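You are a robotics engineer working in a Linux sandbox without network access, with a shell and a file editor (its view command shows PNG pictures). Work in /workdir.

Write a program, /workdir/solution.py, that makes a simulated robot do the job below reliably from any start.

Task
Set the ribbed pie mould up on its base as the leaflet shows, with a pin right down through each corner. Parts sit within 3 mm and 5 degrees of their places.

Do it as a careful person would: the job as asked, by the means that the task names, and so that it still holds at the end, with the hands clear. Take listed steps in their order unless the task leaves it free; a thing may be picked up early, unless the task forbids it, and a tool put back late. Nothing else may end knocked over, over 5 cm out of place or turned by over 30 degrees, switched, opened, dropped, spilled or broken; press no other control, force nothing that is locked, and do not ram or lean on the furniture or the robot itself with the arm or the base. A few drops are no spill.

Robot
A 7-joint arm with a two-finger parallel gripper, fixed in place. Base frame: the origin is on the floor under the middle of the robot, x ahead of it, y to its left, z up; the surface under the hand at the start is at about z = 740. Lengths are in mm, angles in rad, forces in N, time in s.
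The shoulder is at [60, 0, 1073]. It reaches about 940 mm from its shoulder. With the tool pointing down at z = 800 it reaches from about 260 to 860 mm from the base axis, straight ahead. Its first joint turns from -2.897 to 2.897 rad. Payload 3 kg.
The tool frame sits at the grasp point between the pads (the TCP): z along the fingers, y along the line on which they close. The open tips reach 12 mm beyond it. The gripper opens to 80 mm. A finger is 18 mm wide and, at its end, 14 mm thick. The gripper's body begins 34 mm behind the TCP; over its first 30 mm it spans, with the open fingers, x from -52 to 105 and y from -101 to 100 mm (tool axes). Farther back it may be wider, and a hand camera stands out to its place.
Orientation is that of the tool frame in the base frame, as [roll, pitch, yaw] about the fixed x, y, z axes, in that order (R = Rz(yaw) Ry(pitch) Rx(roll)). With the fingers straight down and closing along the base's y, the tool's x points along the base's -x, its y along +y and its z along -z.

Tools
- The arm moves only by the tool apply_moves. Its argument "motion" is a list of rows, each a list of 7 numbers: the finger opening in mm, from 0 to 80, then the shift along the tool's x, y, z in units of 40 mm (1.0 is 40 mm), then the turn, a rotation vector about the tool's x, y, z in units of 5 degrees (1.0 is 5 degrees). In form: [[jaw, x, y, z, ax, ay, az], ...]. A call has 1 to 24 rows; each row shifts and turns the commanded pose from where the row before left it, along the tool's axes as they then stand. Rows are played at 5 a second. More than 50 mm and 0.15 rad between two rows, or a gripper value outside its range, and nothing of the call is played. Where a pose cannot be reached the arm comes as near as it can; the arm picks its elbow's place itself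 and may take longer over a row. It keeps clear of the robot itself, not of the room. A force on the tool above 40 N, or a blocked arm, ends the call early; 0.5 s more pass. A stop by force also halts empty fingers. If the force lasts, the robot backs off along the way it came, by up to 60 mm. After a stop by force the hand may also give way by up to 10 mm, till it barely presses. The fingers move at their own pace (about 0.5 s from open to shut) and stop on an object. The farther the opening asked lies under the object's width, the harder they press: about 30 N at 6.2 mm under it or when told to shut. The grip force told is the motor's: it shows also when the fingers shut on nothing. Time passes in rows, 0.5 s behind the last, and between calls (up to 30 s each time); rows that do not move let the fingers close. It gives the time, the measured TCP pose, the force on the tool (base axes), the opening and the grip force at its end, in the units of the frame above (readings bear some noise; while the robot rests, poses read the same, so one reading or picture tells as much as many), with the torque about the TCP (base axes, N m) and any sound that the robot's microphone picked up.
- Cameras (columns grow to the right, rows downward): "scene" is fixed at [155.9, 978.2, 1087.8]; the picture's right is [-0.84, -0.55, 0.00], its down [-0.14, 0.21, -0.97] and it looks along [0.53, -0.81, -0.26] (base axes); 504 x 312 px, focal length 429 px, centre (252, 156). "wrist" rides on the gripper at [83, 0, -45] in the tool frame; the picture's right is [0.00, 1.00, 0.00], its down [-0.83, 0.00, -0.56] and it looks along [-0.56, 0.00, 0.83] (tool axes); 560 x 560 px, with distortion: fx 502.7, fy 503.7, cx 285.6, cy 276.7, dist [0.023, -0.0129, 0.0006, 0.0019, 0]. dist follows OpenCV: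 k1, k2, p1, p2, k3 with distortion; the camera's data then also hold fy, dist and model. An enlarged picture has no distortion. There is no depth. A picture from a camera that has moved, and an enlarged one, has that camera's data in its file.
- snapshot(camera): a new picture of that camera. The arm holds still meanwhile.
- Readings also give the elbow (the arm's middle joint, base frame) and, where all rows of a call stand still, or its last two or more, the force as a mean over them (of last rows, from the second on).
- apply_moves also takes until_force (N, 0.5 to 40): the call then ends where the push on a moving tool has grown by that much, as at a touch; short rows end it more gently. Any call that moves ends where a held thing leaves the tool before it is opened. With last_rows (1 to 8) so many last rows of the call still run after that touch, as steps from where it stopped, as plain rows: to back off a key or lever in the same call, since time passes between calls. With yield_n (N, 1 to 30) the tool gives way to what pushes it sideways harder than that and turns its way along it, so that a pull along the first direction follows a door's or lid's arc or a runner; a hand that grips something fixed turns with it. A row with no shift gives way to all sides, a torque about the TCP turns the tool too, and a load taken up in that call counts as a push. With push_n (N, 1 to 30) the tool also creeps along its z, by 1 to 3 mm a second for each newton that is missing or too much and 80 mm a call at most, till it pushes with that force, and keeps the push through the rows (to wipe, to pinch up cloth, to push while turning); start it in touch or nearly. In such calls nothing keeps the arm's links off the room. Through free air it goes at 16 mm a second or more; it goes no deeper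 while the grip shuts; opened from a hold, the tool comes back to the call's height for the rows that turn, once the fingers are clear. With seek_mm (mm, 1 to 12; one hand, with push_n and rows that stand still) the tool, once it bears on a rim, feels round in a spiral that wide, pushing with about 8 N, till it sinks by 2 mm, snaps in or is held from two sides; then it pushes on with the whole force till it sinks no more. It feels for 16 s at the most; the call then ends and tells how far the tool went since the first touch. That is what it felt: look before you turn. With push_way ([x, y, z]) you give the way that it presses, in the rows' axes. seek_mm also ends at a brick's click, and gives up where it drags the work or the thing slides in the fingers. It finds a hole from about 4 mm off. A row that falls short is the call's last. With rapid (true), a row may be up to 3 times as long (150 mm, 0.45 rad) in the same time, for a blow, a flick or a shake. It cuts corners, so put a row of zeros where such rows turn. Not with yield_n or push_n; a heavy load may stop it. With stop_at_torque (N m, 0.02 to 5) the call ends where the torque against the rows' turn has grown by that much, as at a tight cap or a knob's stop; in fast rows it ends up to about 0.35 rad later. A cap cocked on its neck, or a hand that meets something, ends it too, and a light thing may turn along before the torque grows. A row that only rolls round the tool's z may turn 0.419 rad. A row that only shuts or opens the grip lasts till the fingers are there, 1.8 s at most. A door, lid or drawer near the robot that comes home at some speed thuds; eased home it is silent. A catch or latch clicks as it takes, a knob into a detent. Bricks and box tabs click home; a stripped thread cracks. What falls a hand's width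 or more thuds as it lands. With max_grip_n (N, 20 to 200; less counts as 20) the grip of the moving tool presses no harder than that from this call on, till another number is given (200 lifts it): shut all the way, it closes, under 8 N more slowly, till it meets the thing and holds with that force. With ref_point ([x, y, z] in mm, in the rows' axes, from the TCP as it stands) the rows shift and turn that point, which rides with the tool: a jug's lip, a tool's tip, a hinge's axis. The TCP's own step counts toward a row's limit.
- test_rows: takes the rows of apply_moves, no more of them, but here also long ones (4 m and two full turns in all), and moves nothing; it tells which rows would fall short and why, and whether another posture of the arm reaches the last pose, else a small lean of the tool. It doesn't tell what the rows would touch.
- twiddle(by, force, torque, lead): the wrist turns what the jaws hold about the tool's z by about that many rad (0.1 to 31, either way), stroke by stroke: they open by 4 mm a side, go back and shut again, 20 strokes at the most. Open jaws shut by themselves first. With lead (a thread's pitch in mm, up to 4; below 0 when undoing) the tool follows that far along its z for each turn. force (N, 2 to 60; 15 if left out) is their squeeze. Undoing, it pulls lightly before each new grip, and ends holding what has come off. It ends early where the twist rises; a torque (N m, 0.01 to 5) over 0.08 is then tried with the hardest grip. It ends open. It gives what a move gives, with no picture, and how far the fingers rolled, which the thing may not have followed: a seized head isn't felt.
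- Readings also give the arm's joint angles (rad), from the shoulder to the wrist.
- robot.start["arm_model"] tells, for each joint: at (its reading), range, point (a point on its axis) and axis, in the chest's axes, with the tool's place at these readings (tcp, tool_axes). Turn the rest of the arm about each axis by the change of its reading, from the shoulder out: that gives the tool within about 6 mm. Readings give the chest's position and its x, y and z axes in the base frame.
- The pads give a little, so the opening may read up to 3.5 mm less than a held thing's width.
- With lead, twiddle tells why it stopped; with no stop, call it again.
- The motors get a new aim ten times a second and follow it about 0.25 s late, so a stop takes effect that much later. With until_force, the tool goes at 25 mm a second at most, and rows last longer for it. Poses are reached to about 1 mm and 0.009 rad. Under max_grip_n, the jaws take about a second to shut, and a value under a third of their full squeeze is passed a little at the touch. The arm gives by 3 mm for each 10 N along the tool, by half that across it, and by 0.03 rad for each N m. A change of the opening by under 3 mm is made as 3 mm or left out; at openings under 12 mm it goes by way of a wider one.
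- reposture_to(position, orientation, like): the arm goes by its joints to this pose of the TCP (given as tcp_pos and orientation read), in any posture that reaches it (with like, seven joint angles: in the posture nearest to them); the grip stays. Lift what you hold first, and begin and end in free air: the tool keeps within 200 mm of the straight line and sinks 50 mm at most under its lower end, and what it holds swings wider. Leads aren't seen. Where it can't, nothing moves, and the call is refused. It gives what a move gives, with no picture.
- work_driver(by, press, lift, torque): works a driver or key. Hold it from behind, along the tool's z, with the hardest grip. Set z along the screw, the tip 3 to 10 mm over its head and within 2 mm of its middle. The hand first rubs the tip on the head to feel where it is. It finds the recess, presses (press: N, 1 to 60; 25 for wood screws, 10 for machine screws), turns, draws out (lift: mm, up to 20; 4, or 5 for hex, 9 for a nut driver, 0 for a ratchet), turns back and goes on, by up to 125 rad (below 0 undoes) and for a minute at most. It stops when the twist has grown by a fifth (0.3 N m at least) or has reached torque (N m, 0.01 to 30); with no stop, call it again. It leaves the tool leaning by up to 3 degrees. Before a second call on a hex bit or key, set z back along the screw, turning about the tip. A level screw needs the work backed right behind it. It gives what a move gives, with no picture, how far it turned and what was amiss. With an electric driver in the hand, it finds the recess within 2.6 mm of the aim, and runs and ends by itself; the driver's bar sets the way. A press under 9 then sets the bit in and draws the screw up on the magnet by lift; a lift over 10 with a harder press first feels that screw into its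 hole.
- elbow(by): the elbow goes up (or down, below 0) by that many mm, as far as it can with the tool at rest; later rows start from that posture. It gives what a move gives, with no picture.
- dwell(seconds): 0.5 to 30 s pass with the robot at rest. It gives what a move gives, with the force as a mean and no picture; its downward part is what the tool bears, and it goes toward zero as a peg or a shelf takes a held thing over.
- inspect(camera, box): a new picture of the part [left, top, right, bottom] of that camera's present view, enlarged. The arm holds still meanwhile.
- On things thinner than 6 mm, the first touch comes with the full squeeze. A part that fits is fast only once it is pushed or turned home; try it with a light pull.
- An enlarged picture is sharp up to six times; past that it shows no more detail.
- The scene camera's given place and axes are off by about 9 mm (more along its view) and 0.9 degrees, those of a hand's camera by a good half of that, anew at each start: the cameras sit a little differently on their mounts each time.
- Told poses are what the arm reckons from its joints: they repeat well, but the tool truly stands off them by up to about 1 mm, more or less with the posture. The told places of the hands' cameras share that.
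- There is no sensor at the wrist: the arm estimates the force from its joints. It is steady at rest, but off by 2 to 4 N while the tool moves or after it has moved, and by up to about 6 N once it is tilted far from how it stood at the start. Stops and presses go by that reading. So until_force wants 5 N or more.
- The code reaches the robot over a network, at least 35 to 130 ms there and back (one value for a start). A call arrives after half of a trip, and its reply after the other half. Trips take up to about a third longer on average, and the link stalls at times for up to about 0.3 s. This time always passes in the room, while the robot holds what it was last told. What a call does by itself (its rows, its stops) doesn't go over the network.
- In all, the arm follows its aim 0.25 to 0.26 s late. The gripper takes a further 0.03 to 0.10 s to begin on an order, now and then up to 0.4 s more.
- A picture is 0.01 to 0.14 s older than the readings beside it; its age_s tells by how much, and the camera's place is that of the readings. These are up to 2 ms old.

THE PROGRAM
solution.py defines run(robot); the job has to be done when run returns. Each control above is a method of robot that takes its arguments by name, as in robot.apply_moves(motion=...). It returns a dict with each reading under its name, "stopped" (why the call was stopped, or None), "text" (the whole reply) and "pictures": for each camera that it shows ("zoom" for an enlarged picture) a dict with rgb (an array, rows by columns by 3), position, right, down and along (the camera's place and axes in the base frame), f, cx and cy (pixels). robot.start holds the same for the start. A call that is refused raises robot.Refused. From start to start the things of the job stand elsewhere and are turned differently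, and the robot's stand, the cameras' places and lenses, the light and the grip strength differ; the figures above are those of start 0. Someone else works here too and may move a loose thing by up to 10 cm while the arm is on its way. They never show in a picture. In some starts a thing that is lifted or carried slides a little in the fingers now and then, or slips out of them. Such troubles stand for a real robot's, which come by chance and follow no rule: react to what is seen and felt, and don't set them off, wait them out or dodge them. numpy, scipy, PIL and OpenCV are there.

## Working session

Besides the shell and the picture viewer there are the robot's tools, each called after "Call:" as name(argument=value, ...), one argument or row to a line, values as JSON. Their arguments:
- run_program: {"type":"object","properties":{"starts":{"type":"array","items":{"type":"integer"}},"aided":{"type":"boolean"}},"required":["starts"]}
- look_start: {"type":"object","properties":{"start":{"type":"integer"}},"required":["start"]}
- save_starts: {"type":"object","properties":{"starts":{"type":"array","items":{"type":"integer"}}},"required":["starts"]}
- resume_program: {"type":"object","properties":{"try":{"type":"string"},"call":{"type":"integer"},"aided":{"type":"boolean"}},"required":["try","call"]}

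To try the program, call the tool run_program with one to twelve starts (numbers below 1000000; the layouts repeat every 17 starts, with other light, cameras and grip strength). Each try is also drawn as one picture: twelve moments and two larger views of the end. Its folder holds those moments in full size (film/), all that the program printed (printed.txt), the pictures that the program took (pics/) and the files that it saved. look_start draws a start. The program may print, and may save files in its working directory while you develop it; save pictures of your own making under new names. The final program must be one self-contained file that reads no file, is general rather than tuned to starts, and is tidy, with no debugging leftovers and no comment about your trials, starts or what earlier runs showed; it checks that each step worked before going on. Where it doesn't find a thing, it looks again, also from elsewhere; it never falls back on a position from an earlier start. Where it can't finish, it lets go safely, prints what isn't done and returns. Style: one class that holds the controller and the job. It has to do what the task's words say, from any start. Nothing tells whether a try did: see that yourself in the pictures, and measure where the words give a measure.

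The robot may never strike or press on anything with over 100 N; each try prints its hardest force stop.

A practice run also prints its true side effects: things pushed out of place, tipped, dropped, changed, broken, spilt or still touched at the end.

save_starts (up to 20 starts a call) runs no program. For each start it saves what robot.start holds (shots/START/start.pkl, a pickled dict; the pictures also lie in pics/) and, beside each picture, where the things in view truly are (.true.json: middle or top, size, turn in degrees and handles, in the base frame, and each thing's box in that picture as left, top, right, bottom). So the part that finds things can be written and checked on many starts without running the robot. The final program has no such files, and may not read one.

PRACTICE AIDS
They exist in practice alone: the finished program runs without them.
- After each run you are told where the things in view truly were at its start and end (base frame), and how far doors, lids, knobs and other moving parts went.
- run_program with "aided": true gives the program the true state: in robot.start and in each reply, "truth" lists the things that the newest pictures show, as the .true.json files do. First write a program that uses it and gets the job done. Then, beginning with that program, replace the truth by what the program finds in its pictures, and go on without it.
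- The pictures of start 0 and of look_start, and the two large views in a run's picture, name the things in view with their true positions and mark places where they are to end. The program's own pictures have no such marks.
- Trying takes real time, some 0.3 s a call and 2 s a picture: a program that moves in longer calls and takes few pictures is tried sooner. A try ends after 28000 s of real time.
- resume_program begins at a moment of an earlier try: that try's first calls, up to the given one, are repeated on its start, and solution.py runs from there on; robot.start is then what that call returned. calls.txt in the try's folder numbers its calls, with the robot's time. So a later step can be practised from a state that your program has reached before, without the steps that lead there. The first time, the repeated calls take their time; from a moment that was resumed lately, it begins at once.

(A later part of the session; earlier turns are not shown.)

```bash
        """Measures how the part sits in the hand, trying these changes of how it was thought to sit."""
        kind, guess = self.held.kind, view.tool @ self.held.pose
        if kind is PIN:
            found = best_fit([view], pin_outline, guess, changes, spread, (4, 2, 1.2, 0.6), orange)
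        else:
            found = best_fit([view], wall_outline(kind), guess, changes, spread, (1.5, 0.7, 0.4, 0.25))
        if found.support > 0.3:
            self.held.pose = inv(view.tool) @ found.pose

    def measure(self):
        """Measures the held part, which may have slid, and the mould in one picture; None if the base has gone."""
        view = self.look()
        slides = [pose((0, 0, -by)) for by in (0, 3, 6, 9)]
        if self.held.kind is PIN:
            self.measure_held(view, slides, (0.5, 0.7, 0.7, 0.02, 0.02, 0))
        else:
            self.measure_held(view, slides + [pose((0, y, 0)) for y in (-1, 1)], (1.5, 0.7, 1.5, 0.01, 0.01, 0.006))
        return view if self.track_base(view, walls=True) else None

    def easiest(self, places):
        strain, place = easiest(places, self.held.pose, self.held.width + RELEASE_MARGIN, self.obstacles())
        if strain == np.inf:
            raise RuntimeError(f"there is no room to put the {self.held.kind.name} down")
        return place

    def holding_at(self, place, above, aside=0.0):
        """The tool pose that has the held part above this place on the base, and aside of it, outward."""
        outward = unit(place[:3, 3] * (1, 1, 0))
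        return self.base @ shifted(place, above * EZ + aside * outward) @ inv(self.held.pose)

    def hover(self, above, aside=0.0):
        """Brings the held part over a slot; gives the slot and the part's place on the base."""
        for _ in range(3):
            place = self.easiest(self.open_slots(self.held.kind))
            self.reach(self.holding_at(place.on_base, above, aside))
            if self.measure():
                return place.slot, place.on_base
            self.refind_base()
        raise RuntimeError("the base can't be made out")

    def height_over(self, place):
        return (inv(self.base) @ self.tool @ self.held.pose)[2, 3] - place[2, 3]

    def release(self):
        width, self.held = self.held.width, None
        self.jaws(min(80.0, width + RELEASE_MARGIN))
        self.rise(30, 10)
        self.rise(50)

    def put_wall(self):
        """Stands the held wall in the groove.  A side comes in from outside, between the tubes of the ends."""
        kind = self.held.kind
        aside = 14.0 if kind is SIDE else 0.0
        slot, place = self.hover(80, aside)
        place = shifted(place, 0.25 * unit(place[:3, 3] * (1, 1, 0)))
        if kind is SIDE:
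            tubes = np.concatenate([apply(end.pose, [(-END.span, 0, 20), (END.span, 0, 20)]) for end in self.slots[:2]])
            place[0, 3] = tubes[tubes[:, 1] * place[1, 3] > 0, 0].mean()
        clear = BASE_TOP - GROOVE_FLOOR + 3
        for _ in range(5):
            if self.glide(self.holding_at(place, clear + 4, aside), 12, until_force=10) or not self.measure():
                break
            self.settle(self.holding_at(place, clear, aside), apply(self.held.pose, [(-kind.span, 0, 0), (kind.span, 0, 0)]))
            if not aside or not self.glide(self.holding_at(place, clear), 2, until_force=8):
                self.rise(-self.height_over(place) - 5, 1, until_force=6)
            if self.height_over(place) < 3:
                slot.pose = place
                self.rise(1.0)
                return self.release()
            self.rise(clear + 1 - self.height_over(place), 4)
        self.glide(self.holding_at(place, self.height_over(place), aside), 4)
        raise RuntimeError(f"the {kind.name} did not go into the groove")

    def put_pin(self):
        """Pushes the held pin down through a corner."""
        slot, place = self.hover(WALL_TOP + 40)
        for _ in range(5):
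            self.glide(self.holding_at(place, WALL_TOP + 13), 12, until_force=10)
            view = self.measure()
            if not view:
                break
            corner = self.base @ pose((*place[:2, 3], GROOVE_FLOOR + WALL_TOP))
            mouth = fit([view], mouth_outline, corner, (1.5, 1.5, 0.3, 0, 0, 0), (2.5, 1.2, 0.6, 0.3), others=self.load())
            if mouth.support > 0.35:
                place[:2, 3] = apply(inv(self.base), mouth.pose[:3, 3])[:2]
            self.settle(self.holding_at(place, WALL_TOP + 5), apply(self.held.pose, [(0, 0, -PIN_LENGTH)]), 0.4)
            if not self.rise(5 - self.height_over(place), 3, until_force=10):
                self.rise(-self.height_over(place) - 5, 1, until_force=7)
            if self.height_over(place) < 3:
                slot.pose = place
                self.rise(1.0)
                return self.release()
            self.rise(WALL_TOP + 8 - self.height_over(place), 8)
        raise RuntimeError("the pin did not go down through the corner")

    def put_in(self):
        if self.held.kind is PIN:
            self.put_pin()
        else:
            self.put_wall()
        self.check()

    # ------------------------------------------------------------ putting things right

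    def set_aside(self):
        """Puts the held part down where it can wait."""
        kind, flat = self.held.kind, lies(self.tool @ self.held.pose)
        place = self.easiest(self.ramps(kind) if flat else self.free_spots(kind))
        goal = place.pose @ inv(self.held.pose)
        self.reach(shifted(goal, 85 * EZ))
        down = self.touch_down(goal)
        self.release()
        self.last_seen = place.pose[:3, 3]
        if down:
            (self.fallen if flat else self.loose).append(Record(kind=kind, pose=place.pose))

    def take_out(self, near):
        """Takes one of the parts that came last out of the mould again, the nearest to this point."""
        kind = self.fitted()[-1].kind
        slot = min((slot for slot in self.fitted() if slot.kind is kind),
                   key=lambda slot: length(apply(self.base, slot.place[:3, 3]) - near))
        part, slot.pose = Record(kind=kind, pose=self.base @ slot.pose), None
        self.loose.append(part)
        plan = self.plan_grip([part], self.free_spots(kind))
        if not plan:
            raise RuntimeError(f"the {kind.name} can't be taken out")
        self.take(plan)
        self.set_aside()

    def ramps(self, kind, but=None):
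        """Places where a part can lie with its foot toward an edge of the base, to be swung up about that edge."""
        points, places = cloud(self.things(but)), []
        for side, along, run in product(range(4), (0, 25, -25), (8,) if kind is PIN else (28, 60)):
            angle = yaw_of(self.base) + side * np.pi / 2
            out = level(angle)
            edge = self.base[:3, 3] + BASE_HALF[side % 2] * out + along * np.cross(EZ, out)
            at_edge, start = (lying(kind, edge + (kind.foot + by) * out + kind.rest * EZ, angle + np.pi / 2) for by in (0, run))
            place = Record(pose=start, out=out, run=run, cost=abs(along) / 50 + self.far_out(edge + (run + 85) * out))
            if kind is not PIN:
                place.upright = upright(edge + FOOT_HALF * out, angle + np.pi / 2)
                way = [(WALL_TOP + run + 8, 0), (WALL_TOP, 0), (45, 40), (7, 56)]
                pushes = [[on_tips(edge + (r + FINGER_HALF) * out + z * EZ, heading, 0) for r, z in way]
                          for heading in (angle, angle + np.pi)]
                cost, place.push = min(((sum(strain(T, 0, points) for T in poses), poses[0]) for poses in pushes),
                                       key=lambda option: option[0])
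                place.cost += cost + min(strain(place.upright @ grip.hand, kind.thickness + GRASP_MARGIN, points)
                                         for grip in grips(kind) if grip.cost < 1)
            if place.cost < np.inf and min(gap(T, kind.boxes, points) for T in (at_edge, start)) > 8:
                places.append(place)
        return places

    def swing_up(self, place, across, up):
        """Pushes a lying part against the base's edge and swings it upright: the tool goes so far across and up."""
        if not self.glide(shifted(self.tool, -(place.run + 20) * place.out), 2, until_force=8):
            raise RuntimeError("the base's edge was not met")
        start, lift = self.tool, 0.4 * up
        self.play([start] * 4 + straight(start, shifted(start, lift * EZ), 1.6), push_n=8,
                  push_way=(-place.out @ start[:3, :3]).tolist())
        lean, heading = lean_and_heading(start)
        top = start[:3, 3] - across * place.out + up * EZ
        first, rest = np.arcsin(lift / up), (self.tool[:3, 3] - top) @ place.out
        poses = [shifted(pose(turn=lean * np.cos(angle) / np.cos(first)) @ hand((0, 0, 0), heading),
                         top + rest * np.cos(angle) / np.cos(first) * place.out - up * (1 - np.sin(angle)) * EZ)
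                 for angle in np.linspace(first, np.pi / 2, 21)[1:]]
        if self.play(poses, until_force=20):
            raise RuntimeError("the part jammed on its way up")

    def stand_up(self, plan):
        """Takes a fallen part to the base's edge and stands it up there.  A pin then goes straight to its corner."""
        kind = plan.part.kind
        self.take(plan)
        place = self.easiest(self.ramps(kind))
        self.reach(shifted(place.pose @ inv(self.held.pose), 85 * EZ))
        self.touch_down(place.pose @ inv(self.held.pose))
        self.last_seen = place.pose[:3, 3]
        if kind is PIN:
            ring = self.held.pose[:3, 3]
            turned = inv(hand((0, 0, 0), lean_and_heading(self.tool)[1])) @ upright((0, 0, 0), yaw_of(place.pose))
            self.swing_up(place, PIN_LENGTH - SHAFT_R, PIN_LENGTH)
            self.held.pose = shifted(turned, ring)
            self.glide(shifted(self.tool, 20 * (place.out + EZ)), 10)
            self.rise(85)
            self.measure_held(self.look(), [pose(turn=(0, tilt * DEG, 0)) for tilt in (0, -6, 6, -12, 12)],
                              (1, 1.5, 1.5, 0.1, 0.1, 0.02))
            self.put_in()
        else:
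            self.release()
            self.jaws(0.0)
            self.reach(shifted(place.push, 60 * EZ))
            if not self.touch_down(place.push):
                raise RuntimeError(f"the fingers did not get behind the {kind.name}")
            self.swing_up(place, WALL_TOP - FOOT_HALF - 1, 56)
            self.glide(shifted(self.tool, 8 * place.out), 4)
            self.rise(60)
            self.loose.append(Record(kind=kind, pose=place.upright))

    def plan_drag(self, part):
        """A pose with the fingertips on a fallen part, and a way to draw it to where it has more room; or None."""
        points, spot = self.obstacles(but=part), middle_of(part) + 2 * EZ
        tall = cloud(self.things(but=part))

        def room(by):
            return min(140, length((points - spot - by)[:, :2]).min())

        least = min(gap(part.pose, part.kind.boxes, tall) - 1, 5)
        ways = [far * level(turn * DEG) for turn in range(0, 360, 30) for far in (50, 100)]
        ways = [by for by in ways if room(by) > room(0) + 20 and all(
            gap(shifted(part.pose, s * by), part.kind.boxes, points if self.off_base(spot) > 15 else tall) > least
            for s in (0.25, 0.5, 0.75, 1))]
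        poses = [on_tips(spot, turn * DEG, pitch) for turn in range(0, 360, 30) for pitch in FLAT_PITCHES]
        poses = [(strain(T, 0, tall) + strain(shifted(T, 60 * EZ), 0, tall), T) for T in poses]
        options = [(cost + strain(shifted(T, by), 0, tall) + self.far_out(spot + by) - room(by) / 10, T, by)
                   for cost, T in poses if cost < np.inf for by in ways]
        cost, T, by = min(options, key=lambda option: option[0], default=(np.inf, None, None))
        return Record(part=part, hand=T, by=by) if cost < np.inf else None

    def drag(self, plan):
        self.jaws(0.0)
        self.reach(shifted(plan.hand, 90 * EZ))
        self.forget(plan.part)
        if self.touch_down(plan.hand):
            self.play([self.tool] * 3 + straight(self.tool, shifted(self.tool, plan.by), 5), push_n=6,
                      push_way=(-self.tool[2, :3]).tolist())
            self.last_seen = self.last_seen + plan.by
        self.rise(90)

    def rescue(self, part):
        """Does what can be done about a fallen part; tells whether there was something."""
        if part.kind is PIN and (self.empty(END) or self.empty(SIDE)) and self.off_base(middle_of(part)) > 30:
            return False
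        plan = self.plan_grip([part], self.ramps(part.kind, but=part))
        if plan:
            self.stand_up(plan)
        elif plan := self.plan_drag(part):
            self.drag(plan)
        elif self.fitted() and self.off_base(middle_of(part)) < 60:
            self.take_out(middle_of(part))
        else:
            return False
        return True

    def regroup(self):
        """After a setback: frees the hand, lifts it clear and looks the mould over."""
        if self.held:
            self.rise(max(0, self.table + 150 - self.tool[2, 3]), 10)
            self.set_aside()
        elif self.tool[2, 3] < self.table + 140:
            self.jaws(min(80.0, self.opening + RELEASE_MARGIN))
            self.rise(self.table + 140 - self.tool[2, 3], 15)
        if self.base is not None:
            view = self.check()
            if PIN in self.unseen():
                seats = [self.seated(slot, view) for slot in self.empty(PIN)]
                self.loose += [Record(kind=PIN, pose=self.base @ seat) for seat in seats if seat is not None]

    # ------------------------------------------------------------ the whole

    def advance(self):
        """Takes the next step toward the finished mould."""
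        if self.base is None:
            self.calibrate()
        if self.unseen():
            self.seek()
        kind = next(kind for kind in ORDER if self.empty(kind))
        if any(self.slots.index(slot) > self.slots.index(self.empty(kind)[0]) and slot.kind is not kind for slot in self.fitted()):
            self.take_out(apply(self.base, self.empty(kind)[0].place[:3, 3]))
        elif any(self.rescue(part) for part in self.fallen):
            pass
        elif self.at_hand(kind):
            self.pick(kind)
            self.put_in()
        else:
            raise RuntimeError(f"no {kind.name} was found that can be taken")

    def run(self):
        setbacks, troubled = 0, False
        for _ in range(MOST_STEPS):
            try:
                if troubled:
                    troubled = False
                    self.regroup()
                if len(self.fitted()) == len(self.slots) or setbacks >= MOST_SETBACKS:
                    break
                self.advance()
            except (RuntimeError, self.robot.Refused) as trouble:
                print(f"Setback: {trouble}.")
                setbacks, troubled = setbacks + 1, True
        left = [f"{len(self.empty(kind))} {kind.name}(s)" for kind in ORDER if self.empty(kind)]
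        print(f"Not done: {', '.join(left)} not in place." if left else "The mould is set up.")


def run(robot):
    MouldJob(robot).run()
E
python - <<'E'
p=open('/workdir/dev/p5_job.py').read()
p=p.replace('''        if any(self.slots.index(slot) > self.slots.index(self.empty(kind)[0]) and slot.kind is not kind for slot in self.fitted()):''','''        if any(slot.kind.rank > kind.rank for slot in self.fitted()):''')
open('/workdir/dev/p5_job.py','w').write(p)
p=open('/workdir/dev/p1_geom.py').read()
p=p.replace('def wall_kind(name, span','def wall_kind(name, rank, span').replace('Record(name=name, span','Record(name=name, rank=rank, span').replace('wall_kind("end", ','wall_kind("end", 0, ').replace('wall_kind("side", ','wall_kind("side", 1, ').replace('PIN = Record(name="pin", boxes','PIN = Record(name="pin", rank=2, boxes').replace('from itertools import','from contextlib import suppress\nfrom itertools import')
open('/workdir/dev/p1_geom.py','w').write(p)
E
cat > t6.py <<'E'
from lib import *
ims=[]
for run,n,kind in (('011_start4',50,SIDE),('012_start10',35,END),('012_start6',38,END),('012_start10',35,SIDE),('012_start10',35,PIN)):
    v=load(run,[n])[n]; V=load(run,[2])[2]; w=table_colour(V)[0]
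    places=[END,END,SIDE,SIDE]+[PIN]*4
    oth=[Record(kind=KINDS[k],pose=T) for k,T in v.things]+[Record(kind=k,pose=v.base@s) for k,s in zip(places,v.slots) if s is not None]
    t=time.time(); C=lying_in(v,kind,w,740,oth); print(run,kind.name,time.time()-t); im=None
    for c in C:
        f=fit_lying([v],c,(6,3,1.5,1),oth); print('  ',rr(c.likeness),rr(middle_of(c),0),rr(yaw_of(c.pose)/DEG,0),'sup',rr(f.support),rr(apply(f.pose,(0,0,kind.middle)),0),rr(f.pose[:3,1]))
        if im is None: im=draw(v,pin_outline if kind is PIN else flat_outline(kind),f.pose)
    if im is not None: ims.append(im)
mont(ims[:3],3,'/workdir/pics/a.png',560)
E
python t6.py
```

```text
011_start4 side 0.5339314937591553
   0.82 [689.0, 539.0, 746.0] -64.0 sup 0.7 [688.0, 539.0, 745.0] [-0.06, -0.03, 1.0]
   0.68 [694.0, 528.0, 746.0] 116.0 sup 0.47 [692.0, 525.0, 748.0] [-0.19, -0.1, 0.98]
012_start10 end 0.5884618759155273
   0.92 [761.0, 188.0, 746.0] -84.0 sup 0.56 [758.0, 188.0, 751.0] [-0.04, -0.05, 1.0]
   0.67 [767.0, 193.0, 746.0] 140.0 sup 0.06 [768.0, 192.0, 741.0] [0.11, 0.09, 0.99]
   0.67 [767.0, 187.0, 746.0] 52.0 sup 0.03 [767.0, 187.0, 745.0] [0.02, -0.02, 1.0]
   0.64 [764.0, 182.0, 746.0] -8.0 sup 0.13 [763.0, 183.0, 748.0] [-0.04, 0.03, 1.0]
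   0.64 [763.0, 196.0, 746.0] -160.0 sup 0.1 [760.0, 194.0, 749.0] [-0.03, -0.05, 1.0]
   0.63 [760.0, 202.0, 746.0] 96.0 sup 0.37 [756.0, 201.0, 754.0] [-0.22, -0.02, 0.97]
012_start6 end 0.32326841354370117
   0.58 [599.0, 310.0, 746.0] 180.0 sup 0.34 [598.0, 304.0, 750.0] [-0.07, -0.05, 1.0]
   0.53 [597.0, 310.0, 746.0] 68.0 sup 0.1 [599.0, 311.0, 747.0] [0.06, 0.02, 1.0]
   0.53 [594.0, 304.0, 746.0] -24.0 sup 0.1 [593.0, 303.0, 753.0] [0.11, 0.2, 0.97]
   0.53 [593.0, 300.0, 746.0] -112.0 sup 0.2 [594.0, 301.0, 744.0] [-0.02, 0.07, 1.0]
   0.5 [599.0, 303.0, 746.0] 28.0 sup 0.12 [602.0, 303.0, 747.0] [-0.0, -0.02, 1.0]
   0.46 [597.0, 316.0, 746.0] -64.0 sup 0.15 [598.0, 315.0, 745.0] [-0.02, -0.03, 1.0]
012_start10 side 0.5525498390197754
   0.38 [766.0, 149.0, 746.0] 96.0 sup 0.22 [762.0, 147.0, 754.0] [-0.22, -0.03, 0.98]
   0.38 [766.0, 151.0, 746.0] -84.0 sup 0.23 [765.0, 149.0, 746.0] [0.01, -0.0, 1.0]
012_start10 pin 0.5122079849243164
```

View /workdir/pics/a.png

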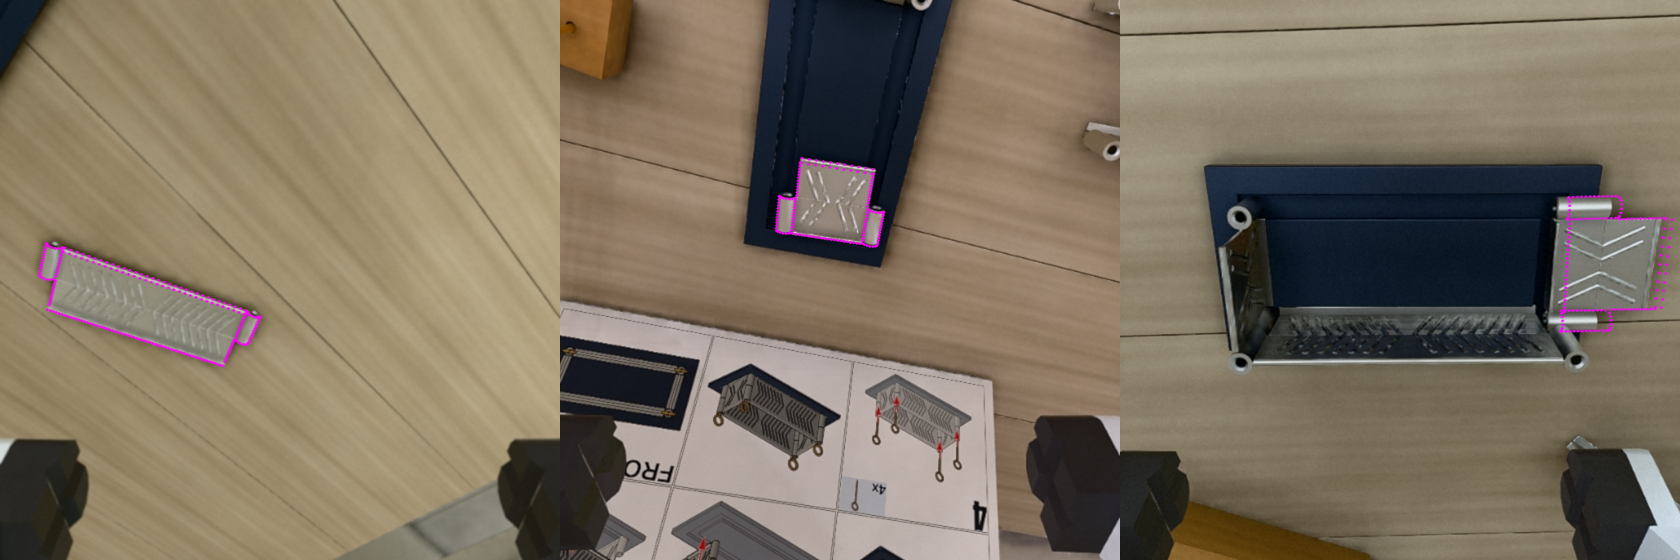

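```bash
cd /workdir && cat build.sh && wc -l dev/*.py && cat dev/p1_geom.py dev/p2_fit.py
```

```text
#!/bin/sh
cd /workdir; cat dev/p1_geom.py dev/p2_fit.py dev/p3_find.py dev/p4_plan.py dev/p5_job.py > dev/clean.py
if [ "$1" = final ]; then cp dev/clean.py solution.py; else cat dev/clean.py dev/p9_dev.py > solution.py; fi
python -c "import ast;ast.parse(open('/workdir/solution.py').read())" && wc -l solution.py
    55 dev/cal0.py
  1182 dev/clean.py
    30 dev/collect.py
     8 dev/data.py
    50 dev/dims.py
    59 dev/dims2.py
    42 dev/explore_base.py
    38 dev/fing.py
    17 dev/lib.py
    41 dev/meas.py
    19 dev/mf.py
     5 dev/mont.py
   228 dev/p1_geom.py
   272 dev/p2_fit.py
   231 dev/p3_find.py
   116 dev/p4_plan.py
   774 dev/p5_job.py
    91 dev/p9_dev.py
    16 dev/t1.py
    21 dev/t2.py
    14 dev/t3.py
    27 dev/t4.py
    19 dev/t5.py
    12 dev/t6.py
    31 dev/vis0.py
    53 dev/x1.py
    34 dev/x2.py
    40 dev/x3.py
  3525 total
"""Sets the ribbed pie mould up on its base: two ends, two sides, then a pin through each corner.

Everything is measured with the hand camera, by fitting the edges of the known parts to its
pictures.  Lengths are in mm and angles in rad; a pose is a 4 x 4 matrix in the base frame.
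"""
from contextlib import suppress
from itertools import chain, product
from types import SimpleNamespace as Record

import cv2
import numpy as np
from scipy.ndimage import gaussian_filter1d, map_coordinates
from scipy.optimize import least_squares
from scipy.spatial.transform import Rotation

DEG = np.pi / 180
EX, EY, EZ = np.eye(3)
TABLE_Z = 740.0
SHOULDER = np.array([60.0, 0.0, 1073.0])
HAND_BOXES = [((-52, -101, -64), (105, 101, -34)), ((-70, -105, -230), (125, 105, -64))]
HAND_CORNERS = np.array([corner for low, high in HAND_BOXES for corner in product(*zip(low, high))])
FINGER_HALF, FINGER_TIP = 9.25, 12.0

# The base: origin under its middle, x along it.  The walls stand in its groove.
BASE_HALF, BASE_TOP, GROOVE_FLOOR = (114.8, 59.8), 8.0, 3.0
CORNER_X, CORNER_Y = 90.0, 36.0
# A wall: origin under the middle of its foot, x along it, a hinge tube at each end.
TUBE_R, SINK_R, BORE_R, SINK_DEPTH = 6.5, 4.25, 3.0, 1.25
WALL_TOP, BEAD_Z, BEAD_R, FOOT_HALF, FOOT_TOP = 61.8, 59.85, 1.8, 5.85, 1.35
# A pin: origin in the middle of its ring, z up, the ring in the x-z plane.
RING_R, WIRE_R, SHAFT_R, PIN_LENGTH, CONE_LENGTH, TIP_R = 8.8, 2.2, 2.4, 77.0, 5.0, 0.8
# The pin holder: origin under its middle, x along its row of holes.
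HOLDER_HALF, HOLDER_TOP, HOLDER_HOLES, RING_Z = (90.0, 25.0), 36.0, (-67.5, -22.5, 22.5, 67.5), 83.0
# The leaflet: origin in the middle of its lower edge, z up the leaning sheet, y toward its back.
SHEET_HALF, SHEET_HEIGHT, SHEET_LEAN = 210.0, 297.0, 26.8 * DEG


def box(half_x, half_y, bottom, top, x=0.0):
    return np.array([x - half_x, -half_y, bottom]), np.array([x + half_x, half_y, top])


def wall_kind(name, rank, span, half, tube, offsets):
    """span is the distance of the tubes from the middle, half that of the plate's ends, tube their heights."""
    boxes = [box(half, BEAD_R, 0, WALL_TOP), box(half, FOOT_HALF, 0, FOOT_TOP)]
    return Record(name=name, rank=rank, span=span, half=half, tube=tube,
                  boxes=boxes + [box(TUBE_R, TUBE_R, *tube, x) for x in (-span, span)],
                  thickness=2 * BEAD_R, offsets=offsets, heights=(50, 56, 62),
                  pitches=(0, 6, 12, 18), rolls=(0, 5, 10, 15, 20, 26),
                  width=WALL_TOP, middle=WALL_TOP / 2, foot=WALL_TOP / 2, rest=6.3)


# Standing, a part is gripped across its thickness, at one of the offsets and heights, with one of the pitches and
# rolls (degrees).  Lying, it is gripped across its width at the z of its middle, which is then rest above the
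# table and foot away from its lower end.
END = wall_kind("end", 0, CORNER_Y, 28.7, (0.0, 29.5), (0, 10, -10))
SIDE = wall_kind("side", 1, CORNER_X, 82.9, (30.6, WALL_TOP), (30, 20, 40, 50))
PIN = Record(name="pin", rank=2, boxes=[box(RING_R + WIRE_R, WIRE_R, -11, 11), box(SHAFT_R, SHAFT_R, -PIN_LENGTH, -11)],
             thickness=2 * WIRE_R, offsets=(0, 3, -3), heights=(3,), pitches=(0, 6, 12, 18), rolls=(0, 3, 6),
             width=2 * (RING_R + WIRE_R), middle=0.0, foot=PIN_LENGTH, rest=WIRE_R)
BASE = Record(name="base", boxes=[box(*BASE_HALF, 0, GROOVE_FLOOR)])
HOLDER = Record(name="pin holder", boxes=[box(*HOLDER_HALF, 0, HOLDER_TOP)])
LEAFLET = Record(name="leaflet", boxes=[box(SHEET_HALF, 1, 0, SHEET_HEIGHT)])


# ---------------------------------------------------------------- poses

def pose(position=(0, 0, 0), turn=(0, 0, 0)):
    """The pose at this position, turned by this rotation vector."""
    T = np.eye(4)
    T[:3, :3], T[:3, 3] = Rotation.from_rotvec(turn).as_matrix(), position
    return T


def upright(position, yaw):
    return pose(position, (0, 0, yaw))


def lying(kind, position, yaw):
    """The pose of a part that lies flat with its middle at this position, its foot a right angle left of yaw."""
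    return upright(position, yaw) @ pose(turn=(np.pi / 2, 0, 0)) @ pose((0, 0, -kind.middle))


def middle_of(part):
    return apply(part.pose, (0, 0, part.kind.middle))


def lies(T):
    return T[2, 2] < 0.7


def inv(T):
    return np.linalg.inv(T)


def apply(T, points):
    return np.asarray(points, float) @ T[:3, :3].T + T[:3, 3]


def shifted(T, by):
    return pose(by) @ T


def turn_of(T):
    return Rotation.from_matrix(T[:3, :3]).as_rotvec()


def yaw_of(T):
    return np.arctan2(T[1, 0], T[0, 0])


def wrap(angle, period=2 * np.pi):
    return (angle + period / 2) % period - period / 2


def length(v):
    return np.linalg.norm(v, axis=-1)


def unit(v):
    return v / np.maximum(length(v), 1e-9)[..., None]


def level(angle):
    """The level unit vector in this direction."""
    return np.array([np.cos(angle), np.sin(angle), 0.0])


def hand(position, heading, pitch=0.0, roll=0.0):
    """The tool pointing down with its camera facing along heading; pitch turns the view downward."""
    return upright(position, heading) @ pose(turn=(0, np.pi, 0)) @ pose(turn=(roll, 0, 0)) @ pose(turn=(0, pitch, 0))


def lean_and_heading(T):
    """Splits a tool pose into its lean from straight down (a rotation vector) and its heading."""
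    axis = np.cross(-EZ, T[:3, 2])
    lean = unit(axis) * np.arctan2(length(axis), -T[2, 2])
    return lean, wrap(yaw_of(pose(turn=-lean) @ T) + np.pi)


# ---------------------------------------------------------------- camera

def camera_pose(picture):
    """The pose that is told for the camera of a picture."""
    axes = np.column_stack([picture["right"], picture["down"], picture["along"]])
    return pose(picture["position"], Rotation.from_matrix(axes).as_rotvec())


def view_of(picture, mount, camera, opening):
    """A picture with its lens and its pose (the told one, corrected by mount), and the hand as it stood."""
    told = camera_pose(picture)
    return Record(rgb=np.asarray(picture["rgb"], np.float32), told=told, pose=told @ mount,
                  tool=told @ mount @ inv(camera), opening=opening,
                  f=np.array([picture["f"], picture.get("fy", picture["f"])]),
                  c=np.array([picture["cx"], picture["cy"]]) - 0.5,
                  dist=np.asarray(picture.get("dist", np.zeros(5)), float))


def distort(view, q):
    k1, k2, p1, p2, k3 = view.dist
    x, y = np.moveaxis(np.clip(q, -1.2, 1.2), -1, 0)
    r2 = x * x + y * y
    gain = r2 * (k1 + r2 * (k2 + r2 * k3))
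    return q + np.stack([x * gain + 2 * p1 * x * y + p2 * (r2 + 2 * x * x),
                         y * gain + p1 * (r2 + 2 * y * y) + 2 * p2 * x * y], -1)


def project(view, points):
    q = (points - view.pose[:3, 3]) @ view.pose[:3, :3]
    return distort(view, q[..., :2] / np.maximum(q[..., 2:], 1e-3)) * view.f + view.c


def rays(view, pixels):
    seen = (np.asarray(pixels, float) - view.c) / view.f
    q = seen
    for _ in range(4):
        q = q + seen - distort(view, q)
    return unit(np.concatenate([q, np.ones_like(q[..., :1])], -1) @ view.pose[:3, :3].T)


def on_plane(view, pixels, z):
    """Where the rays of these pixels come down to the height z."""
    d, eye = rays(view, pixels), view.pose[:3, 3]
    return eye + d * ((z - eye[2]) / np.minimum(d[..., 2], -1e-3))[..., None]


def inside(view, pixels, margin=0):
    return np.all((pixels >= margin) & (pixels <= np.array(view.rgb.shape[1::-1]) - 1 - margin), -1)


def sample(image, pixels):
    """The image's channels at these pixels."""
    at = [pixels[..., 1], pixels[..., 0]]
    return np.stack([map_coordinates(image[..., k], at, order=1, mode="nearest") for k in range(image.shape[2])], -1)


def behind_box(eye, points, low, high):
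    """Which of the points the box hides from the eye."""
    d = points - eye
    d = np.where(np.abs(d) < 1e-9, 1e-9, d)
    a, b = (np.asarray(low) - eye) / d, (np.asarray(high) - eye) / d
    enter, leave = np.minimum(a, b).max(-1), np.maximum(a, b).min(-1)
    return (enter < leave) & (enter < 1) & (leave > 0)


def finger_boxes(opening):
    """The fingers as boxes (low corner, high corner) in the tool frame."""
    y = opening / 2
    parts = [((-10, y, -8), (10, y + 15, 12)), ((-12, y, -20), (12, y + 22, -8)), ((-13, y, -40), (13, y + 28, -20))]
    return parts + [((lo[0], -hi[1], lo[2]), (hi[0], -lo[1], hi[2])) for lo, hi in parts]


def behind_fingers(view, points):
    to_tool = inv(view.tool)
    eye, points = apply(to_tool, view.pose[:3, 3]), apply(to_tool, points)
    hidden = np.zeros(points.shape[:-1], bool)
    for low, high in finger_boxes(view.opening):
        hidden |= behind_box(eye, points, np.array(low) - (1.5, 0.3, 1.5), np.array(high) + (1.5, 0.3, 1.5))
    return hidden


def behind_things(things, view, points):
    """Which of the points these things hide in the view."""
    hidden = np.zeros(points.shape[:-1], bool)
    for thing in things:
        eye, local = apply(inv(thing.pose), view.pose[:3, 3]), apply(inv(thing.pose), points)
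        for low, high in thing.kind.boxes:
            hidden |= behind_box(eye, local, low - 0.7, high + 0.7)
    return hidden


# ---------------------------------------------------------------- outlines of the parts
# An outline is a function of the eye's place in the part's frame.  It gives the edges seen from there
# as rows of [point, tangent, way toward the brighter side (zero where that is not known)].

def line(a, b, count, brighter=(0, 0, 0)):
    a, b = np.asarray(a, float), np.asarray(b, float)
    points = a + np.linspace(0, 1, count)[:, None] * (b - a)
    return np.stack(np.broadcast_arrays(points, unit(b - a), np.asarray(brighter, float)), 1)


def circle(centre, radius, count, brighter_outside=0):
    angle = np.arange(count) * 2 * np.pi / count
    out = np.stack([np.cos(angle), np.sin(angle), 0 * angle], 1)
    return np.stack([centre + radius * out, np.cross(EZ, out), brighter_outside * out], 1)


def rod(eye, a, b, radius, count, brighter_outside=0, end_radius=None):
    """The two flanks of a round rod from a to b."""
    a, b = np.asarray(a, float), np.asarray(b, float)
    axis = unit(b - a)
    toward = eye - a - axis * ((eye - a) @ axis)
    sine = min(radius / length(toward), 0.9)
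    flanks = [sine * unit(toward) + s * np.sqrt(1 - sine ** 2) * np.cross(axis, unit(toward)) for s in (-1, 1)]
    end_radius = radius if end_radius is None else end_radius
    return np.concatenate([line(a + radius * n, b + end_radius * n, count, brighter_outside * n) for n in flanks])


def behind_tube(eye, points, x, heights):
    """Which of the points the upright tube at (x, 0) hides from the eye."""
    d, start = eye - points, points[:, :2] - (x, 0)
    a, b = (d[:, :2] ** 2).sum(1) + 1e-9, (start * d[:, :2]).sum(1)
    root = b * b - a * ((start ** 2).sum(1) - (TUBE_R - 0.2) ** 2)
    enter, leave = [(-b + s * np.sqrt(np.maximum(root, 0))) / a for s in (-1, 1)]
    levels = (np.array(heights)[:, None] - points[:, 2]) / (d[:, 2] + 1e-9)
    return (root > 0) & (np.maximum(np.maximum(enter, levels.min(0)), 1e-3) < np.minimum(leave, levels.max(0)))


def behind_plate(kind, eye, points):
    """Which of a wall's own points its plate, bead and foot hide from the eye."""
    cores = (0.7, 0, BEAD_Z), (BEAD_R - 0.6, BEAD_Z - 1.2, BEAD_Z + 1.2), (FOOT_HALF - 0.3, 0, 0.8)
    return np.any([behind_box(eye, points, *box(kind.half - 0.3, *core)) for core in cores], 0)


def box_outline(half, top, brighter_outside):
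    def outline(eye):
        edges = []
        for across, along, reach, run in ((EX, EY, half[0], half[1] - 3), (EY, EX, half[1], half[0] - 3)):
            for out in (across, -across):
                middle = out * reach + EZ * (0 if eye @ out > reach else top)
                edges.append(line(middle - along * run, middle + along * run, int(run / 2), brighter_outside * out))
        return np.concatenate(edges)
    return outline


base_outline = box_outline(BASE_HALF, BASE_TOP, 1)


def mouth_outline(eye, centre=(0, 0, 0), count=32):
    """The top of a tube: its rim, its countersink and its dark bore."""
    centre = np.asarray(centre, float)
    bore = circle(centre - SINK_DEPTH * EZ, BORE_R, count, 1)
    sight = eye - bore[:, 0]
    through = bore[:, 0] + sight * SINK_DEPTH / sight[:, 2:] - centre
    return np.concatenate([circle(centre, TUBE_R, count), circle(centre, SINK_R, count),
                           bore[length(through) < SINK_R - 0.3]])


def wall_outline(kind, sunk=0.0):
    """A wall's edges, without those in its lowest sunk mm."""
    def outline(eye):
        count, run = int(kind.half / 1.5), kind.half - 1
        edges = np.concatenate(
            [rod(eye, (-run, 0, BEAD_Z), (run, 0, BEAD_Z), BEAD_R, count)]
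            + [line((-run, y, FOOT_TOP), (run, y, FOOT_TOP), count) for y in (-FOOT_HALF, FOOT_HALF)]
            + [line((x, -5, FOOT_TOP), (x, 5, FOOT_TOP), 6) for x in (-kind.half, kind.half)])
        low, high = kind.tube
        tubes = []
        for x in (-kind.span, kind.span):
            edges = edges[~behind_tube(eye, edges[:, 0], x, kind.tube)]
            hem = circle(np.array([x, 0, low]), TUBE_R, 32)
            hem = hem[(unit(eye - hem[:, 0]) * (hem[:, 0] - (x, 0, low))).sum(1) > 0.3]
            tubes += [mouth_outline(eye, (x, 0, high)), hem, rod(eye, (x, 0, low + 1), (x, 0, high - 1), TUBE_R, 12)]
        edges = np.concatenate([edges] + tubes)
        return edges[~behind_plate(kind, eye, edges[:, 0]) & (edges[:, 0, 2] >= sunk)]
    return outline


def flat_outline(kind):
    """The edges of a wall that lies with its y up."""
    def outline(eye):
        count, run, (low, high) = int(kind.half / 2.5), kind.half - 1, kind.tube
        free = (high + 2, BEAD_Z - 2) if low == 0 else (2, low - 2)
        edges = [rod(eye, (-run, 0, BEAD_Z), (run, 0, BEAD_Z), BEAD_R, count),
                 line((-run, FOOT_HALF, FOOT_TOP / 2), (run, FOOT_HALF, FOOT_TOP / 2), 2 * count)]
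        for s in (-1, 1):
            edges += [line((s * kind.half, 0, free[0]), (s * kind.half, 0, free[1]), 12),
                      rod(eye, (s * kind.span, 0, low + 1), (s * kind.span, 0, high - 1), TUBE_R, 12)]
            edges += [circle(np.array([s * kind.span, 0, z]), TUBE_R, 16)[1:8] for z in kind.tube]
        return np.concatenate(edges)
    return outline


def mould_outline(parts):
    """The base with the walls among these parts, whose poses are given in its frame."""
    def outline(eye):
        view = Record(pose=pose(eye))
        edges = base_outline(eye)
        pieces = [edges[~behind_things(parts, view, edges[:, 0])]]
        for part in parts:
            if part.kind is not PIN:
                edges = wall_outline(part.kind, BASE_TOP)(apply(inv(part.pose), eye)) @ part.pose[:3, :3].T
                edges[:, 0] += part.pose[:3, 3]
                pieces.append(edges[~behind_things([p for p in parts if p is not part], view, edges[:, 0])])
        return np.concatenate(pieces)
    return outline


def finger_outline(opening):
    """The edges of the fingertips and of the seams behind the pads, in the tool frame."""
    y = opening / 2
    edges = np.concatenate([edge for s in (-1, 1) for edge in (
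        line((9.25, s * (y + 9.43), -5), (9.25, s * (y + 9.43), 5), 10, s * EY),
        line((7.5, s * (y + 1.5), 11.47), (7.5, s * (y + 8.5), 11.47), 8, EZ))])
    return lambda eye: edges


def ring_outline(eye):
    """A pin's ring, seen more or less from its face."""
    angle = np.linspace(-60, 240, 31) * DEG
    out = np.stack([np.cos(angle), 0 * angle, np.sin(angle)], 1)
    tangent = np.cross(EY, out)
    flank = unit(np.cross(tangent, RING_R * out - eye))
    return np.concatenate([np.stack([RING_R * out + WIRE_R * n, tangent, -n], 1) for n in (flank, -flank)])


def shaft_outline(eye):
    """A pin's shaft and its point."""
    neck, tip = (CONE_LENGTH - PIN_LENGTH) * EZ, (TIP_R - PIN_LENGTH) * EZ
    across = unit(np.cross(EZ, eye - tip))
    out = unit(np.cross(across, eye - tip))
    return np.concatenate([rod(eye, -25 * EZ, neck + EZ, SHAFT_R, 30, -1), rod(eye, neck, tip, SHAFT_R, 8, -1, TIP_R),
                           line(tip + TIP_R * out - 0.2 * across, tip + TIP_R * out + 0.2 * across, 5, -out)])


def pin_outline(eye):
    return np.concatenate([ring_outline(eye), shaft_outline(eye)])


# ---------------------------------------------------------------- fitting outlines to pictures

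def tone(view):
    """The picture, smoothed, on a scale where equal steps mean about equal contrast."""
    if not hasattr(view, "tone"):
        view.tone = cv2.GaussianBlur(view.rgb, (0, 0), 0.6) / np.median(view.rgb.mean(2).clip(90, None))
    return view.tone


def find_edges(view, outline, T, reach, paint=tone, others=()):
    """Seeks each edge of the outline in the picture, up to reach mm to either side of where T puts it."""
    eye = view.pose[:3, 3]
    edges = outline(apply(inv(T), eye))
    points = apply(T, edges[:, 0])
    pixels = project(view, points)
    seen = inside(view, pixels, 3)
    if others is not None:
        seen &= ~behind_fingers(view, points) & ~behind_things(others, view, points)
    edges, points, pixels = edges[seen], points[seen], pixels[seen]
    if not len(points):
        return None
    normal = unit(project(view, points + 0.05 * edges[:, 1] @ T[:3, :3].T) - pixels) @ [[0, 1], [-1, 0]]
    polarity = np.sign(((project(view, points + 0.05 * edges[:, 2] @ T[:3, :3].T) - pixels) * normal).sum(1))
    scale = view.f[0] / ((points - eye) @ view.pose[:3, 2])
    width = np.maximum(reach * scale, 1.5)
    step = max(0.33, width.max() / 40)
    offsets = np.arange(-np.ceil(width.max() / step) - 6, np.ceil(width.max() / step) + 7) * step
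    profile = sample(paint(view), pixels[:, None] + normal[:, None] * offsets[:, None])
    slope = gaussian_filter1d(profile, 1.5, axis=1, order=1) / step
    strength = np.where(polarity[:, None] == 0, np.sqrt((slope ** 2).mean(2)), slope.mean(2) * polarity[:, None])
    before, here, after = strength[:, :-2], strength[:, 1:-1], strength[:, 2:]
    away = np.abs(offsets[1:-1]) / width[:, None]
    merit = np.where((here >= before) & (here > after) & (away <= 1), here * (1 - 0.6 * away ** 2), 0)
    at = np.arange(len(points)), merit.argmax(1)
    offset = offsets[1:-1][at[1]] + step * (before[at] - after[at]) / np.minimum(
        2 * (before[at] - 2 * here[at] + after[at]), -1e-9)
    weight = np.where(merit[at] > 0, np.clip((here[at] - 0.012) / 0.04, 0, 1), 0)
    pixels = pixels + normal * np.where(weight > 0, offset, 0)[:, None]
    tangent = normal @ [[0, 1], [-1, 0]]
    lengthwise = np.sqrt(((sample(paint(view), pixels + tangent) - sample(paint(view), pixels - tangent)) ** 2).mean(1))
    weight *= np.clip(2 - 2.5 * lengthwise / np.maximum(here[at], 1e-6) / 2, 0, 1)
    return Record(view=view, points=edges[:, 0], pixels=pixels, normal=normal, weight=weight, scale=scale, width=width)


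def misfit(found, T):
    return ((project(found.view, apply(T, found.points)) - found.pixels) * found.normal).sum(1)


def fit(views, outline, guess, spread, reaches, paint=tone, others=()):
    """Moves the outline from guess onto the edges in the pictures.

    spread tells how far it may be from guess, along and about its own axes; reaches gives the width
    of the search in each round; others are the things that may hide it besides the fingers (None:
    not even those).  The result holds the pose and its uncertainty (doubt), the outline's
    points that are in view, how well each was found there (hits) and the mean of that (support).
    """
    spread = np.asarray(spread, float)
    free = np.flatnonzero(spread)
    change = np.zeros(6)

    def posed(x):
        return guess @ pose(x[:3], x[3:])

    for reach in reaches:
        found = [f for f in (find_edges(v, outline, posed(change), reach, paint, others) for v in views) if f]
        if not found:
            return Record(pose=guess, points=np.zeros((0, 3)), hits=np.zeros(0), support=0.0, doubt=spread)
        weight, scale, width = (np.concatenate([getattr(f, k) for f in found]) for k in ("weight", "scale", "width"))
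        noise = np.hypot(0.3 if paint is tone else 0.6, 0.04 * scale)

        def residual(x):
            return np.concatenate([misfit(f, posed(x)) for f in found])

        error = residual(change)
        slopes = np.stack([(residual(change + 1e-4 * np.eye(6)[k]) - error) / 1e-4 for k in free], 1)
        step = np.zeros(len(free))
        for tolerance in (1.0, 0.6, 0.35, 0.25, 0.25):
            miss = (error + slopes @ step) / np.maximum(tolerance * width, noise)
            trust = weight / (1 + miss ** 2) ** 2 / (3 * noise) ** 2
            certainty = slopes.T @ (slopes * trust[:, None]) + np.diag(spread[free] ** -2)
            step = -np.linalg.solve(certainty, slopes.T @ (trust * error) + change[free] / spread[free] ** 2)
        change[free] += step
    doubt = np.zeros(6)
    doubt[free] = np.sqrt(np.diag(np.linalg.inv(certainty)))
    hits = weight * (np.abs(residual(change)) < 2 * noise)
    return Record(pose=posed(change), points=np.concatenate([f.points for f in found]), hits=hits,
                  support=hits.mean(), doubt=doubt)


def best_fit(views, outline, guess, changes, *settings, **options):
    """Fits from each of these changes of guess; another than the first has to be clearly better."""
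    fits = [fit(views, outline, guess @ change, *settings, **options) for change in changes]
    return max(fits, key=lambda found: found.support + 0.03 * (found is fits[0]))


def fit_mount(views, base, mount):
    """Finds how the camera sits on the hand from views of the base and the fingers: (mount, base, error in px)."""
    def unpack(x):
        return mount @ pose(x[:3], x[3:6]), shifted(base, x[6:9]) @ upright((0, 0, 0), x[9])

    def residual(x):
        seat, T = unpack(x)
        for view in views:
            view.pose = view.told @ seat
        prior = np.r_[x[:3] / 20, x[3:6] / (2 * DEG), (T[2, 3] - TABLE_Z) / 1.5]
        return np.concatenate([misfit(f, T) * f.weight * 0.5 for f in on_base]
                              + [misfit(f, f.view.tool) * f.weight for f in on_fingers] + [prior])

    def edges(view, outline, guess, spread, reaches, others, least):
        own = fit([view], outline, guess, spread, reaches, others=others)
        return [find_edges(view, outline, own.pose, reaches[-1], others=others)] if own.support > least else []

    on_fingers = []
    on_base = [f for v in views for f in edges(v, base_outline, base, (30, 30, 30, 0, 0, 0.2), (25, 12, 5, 2, 1.5), (), 0.4)]
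    if len(on_base) < 3:
        return mount, base, np.inf
    x = least_squares(residual, np.zeros(10), loss="soft_l1", f_scale=0.4, x_scale="jac").x
    residual(x)
    on_fingers = [f for v in views
                  for f in edges(v, finger_outline(v.opening), v.tool, (4, 4, 4, 0, 0, 0), (4, 2.5, 1.2, 1), None, 0.75)]
    x = least_squares(residual, x, loss="soft_l1", f_scale=0.4, x_scale="jac").x
    return *unpack(x), np.percentile(np.abs(residual(x)), 75)
```

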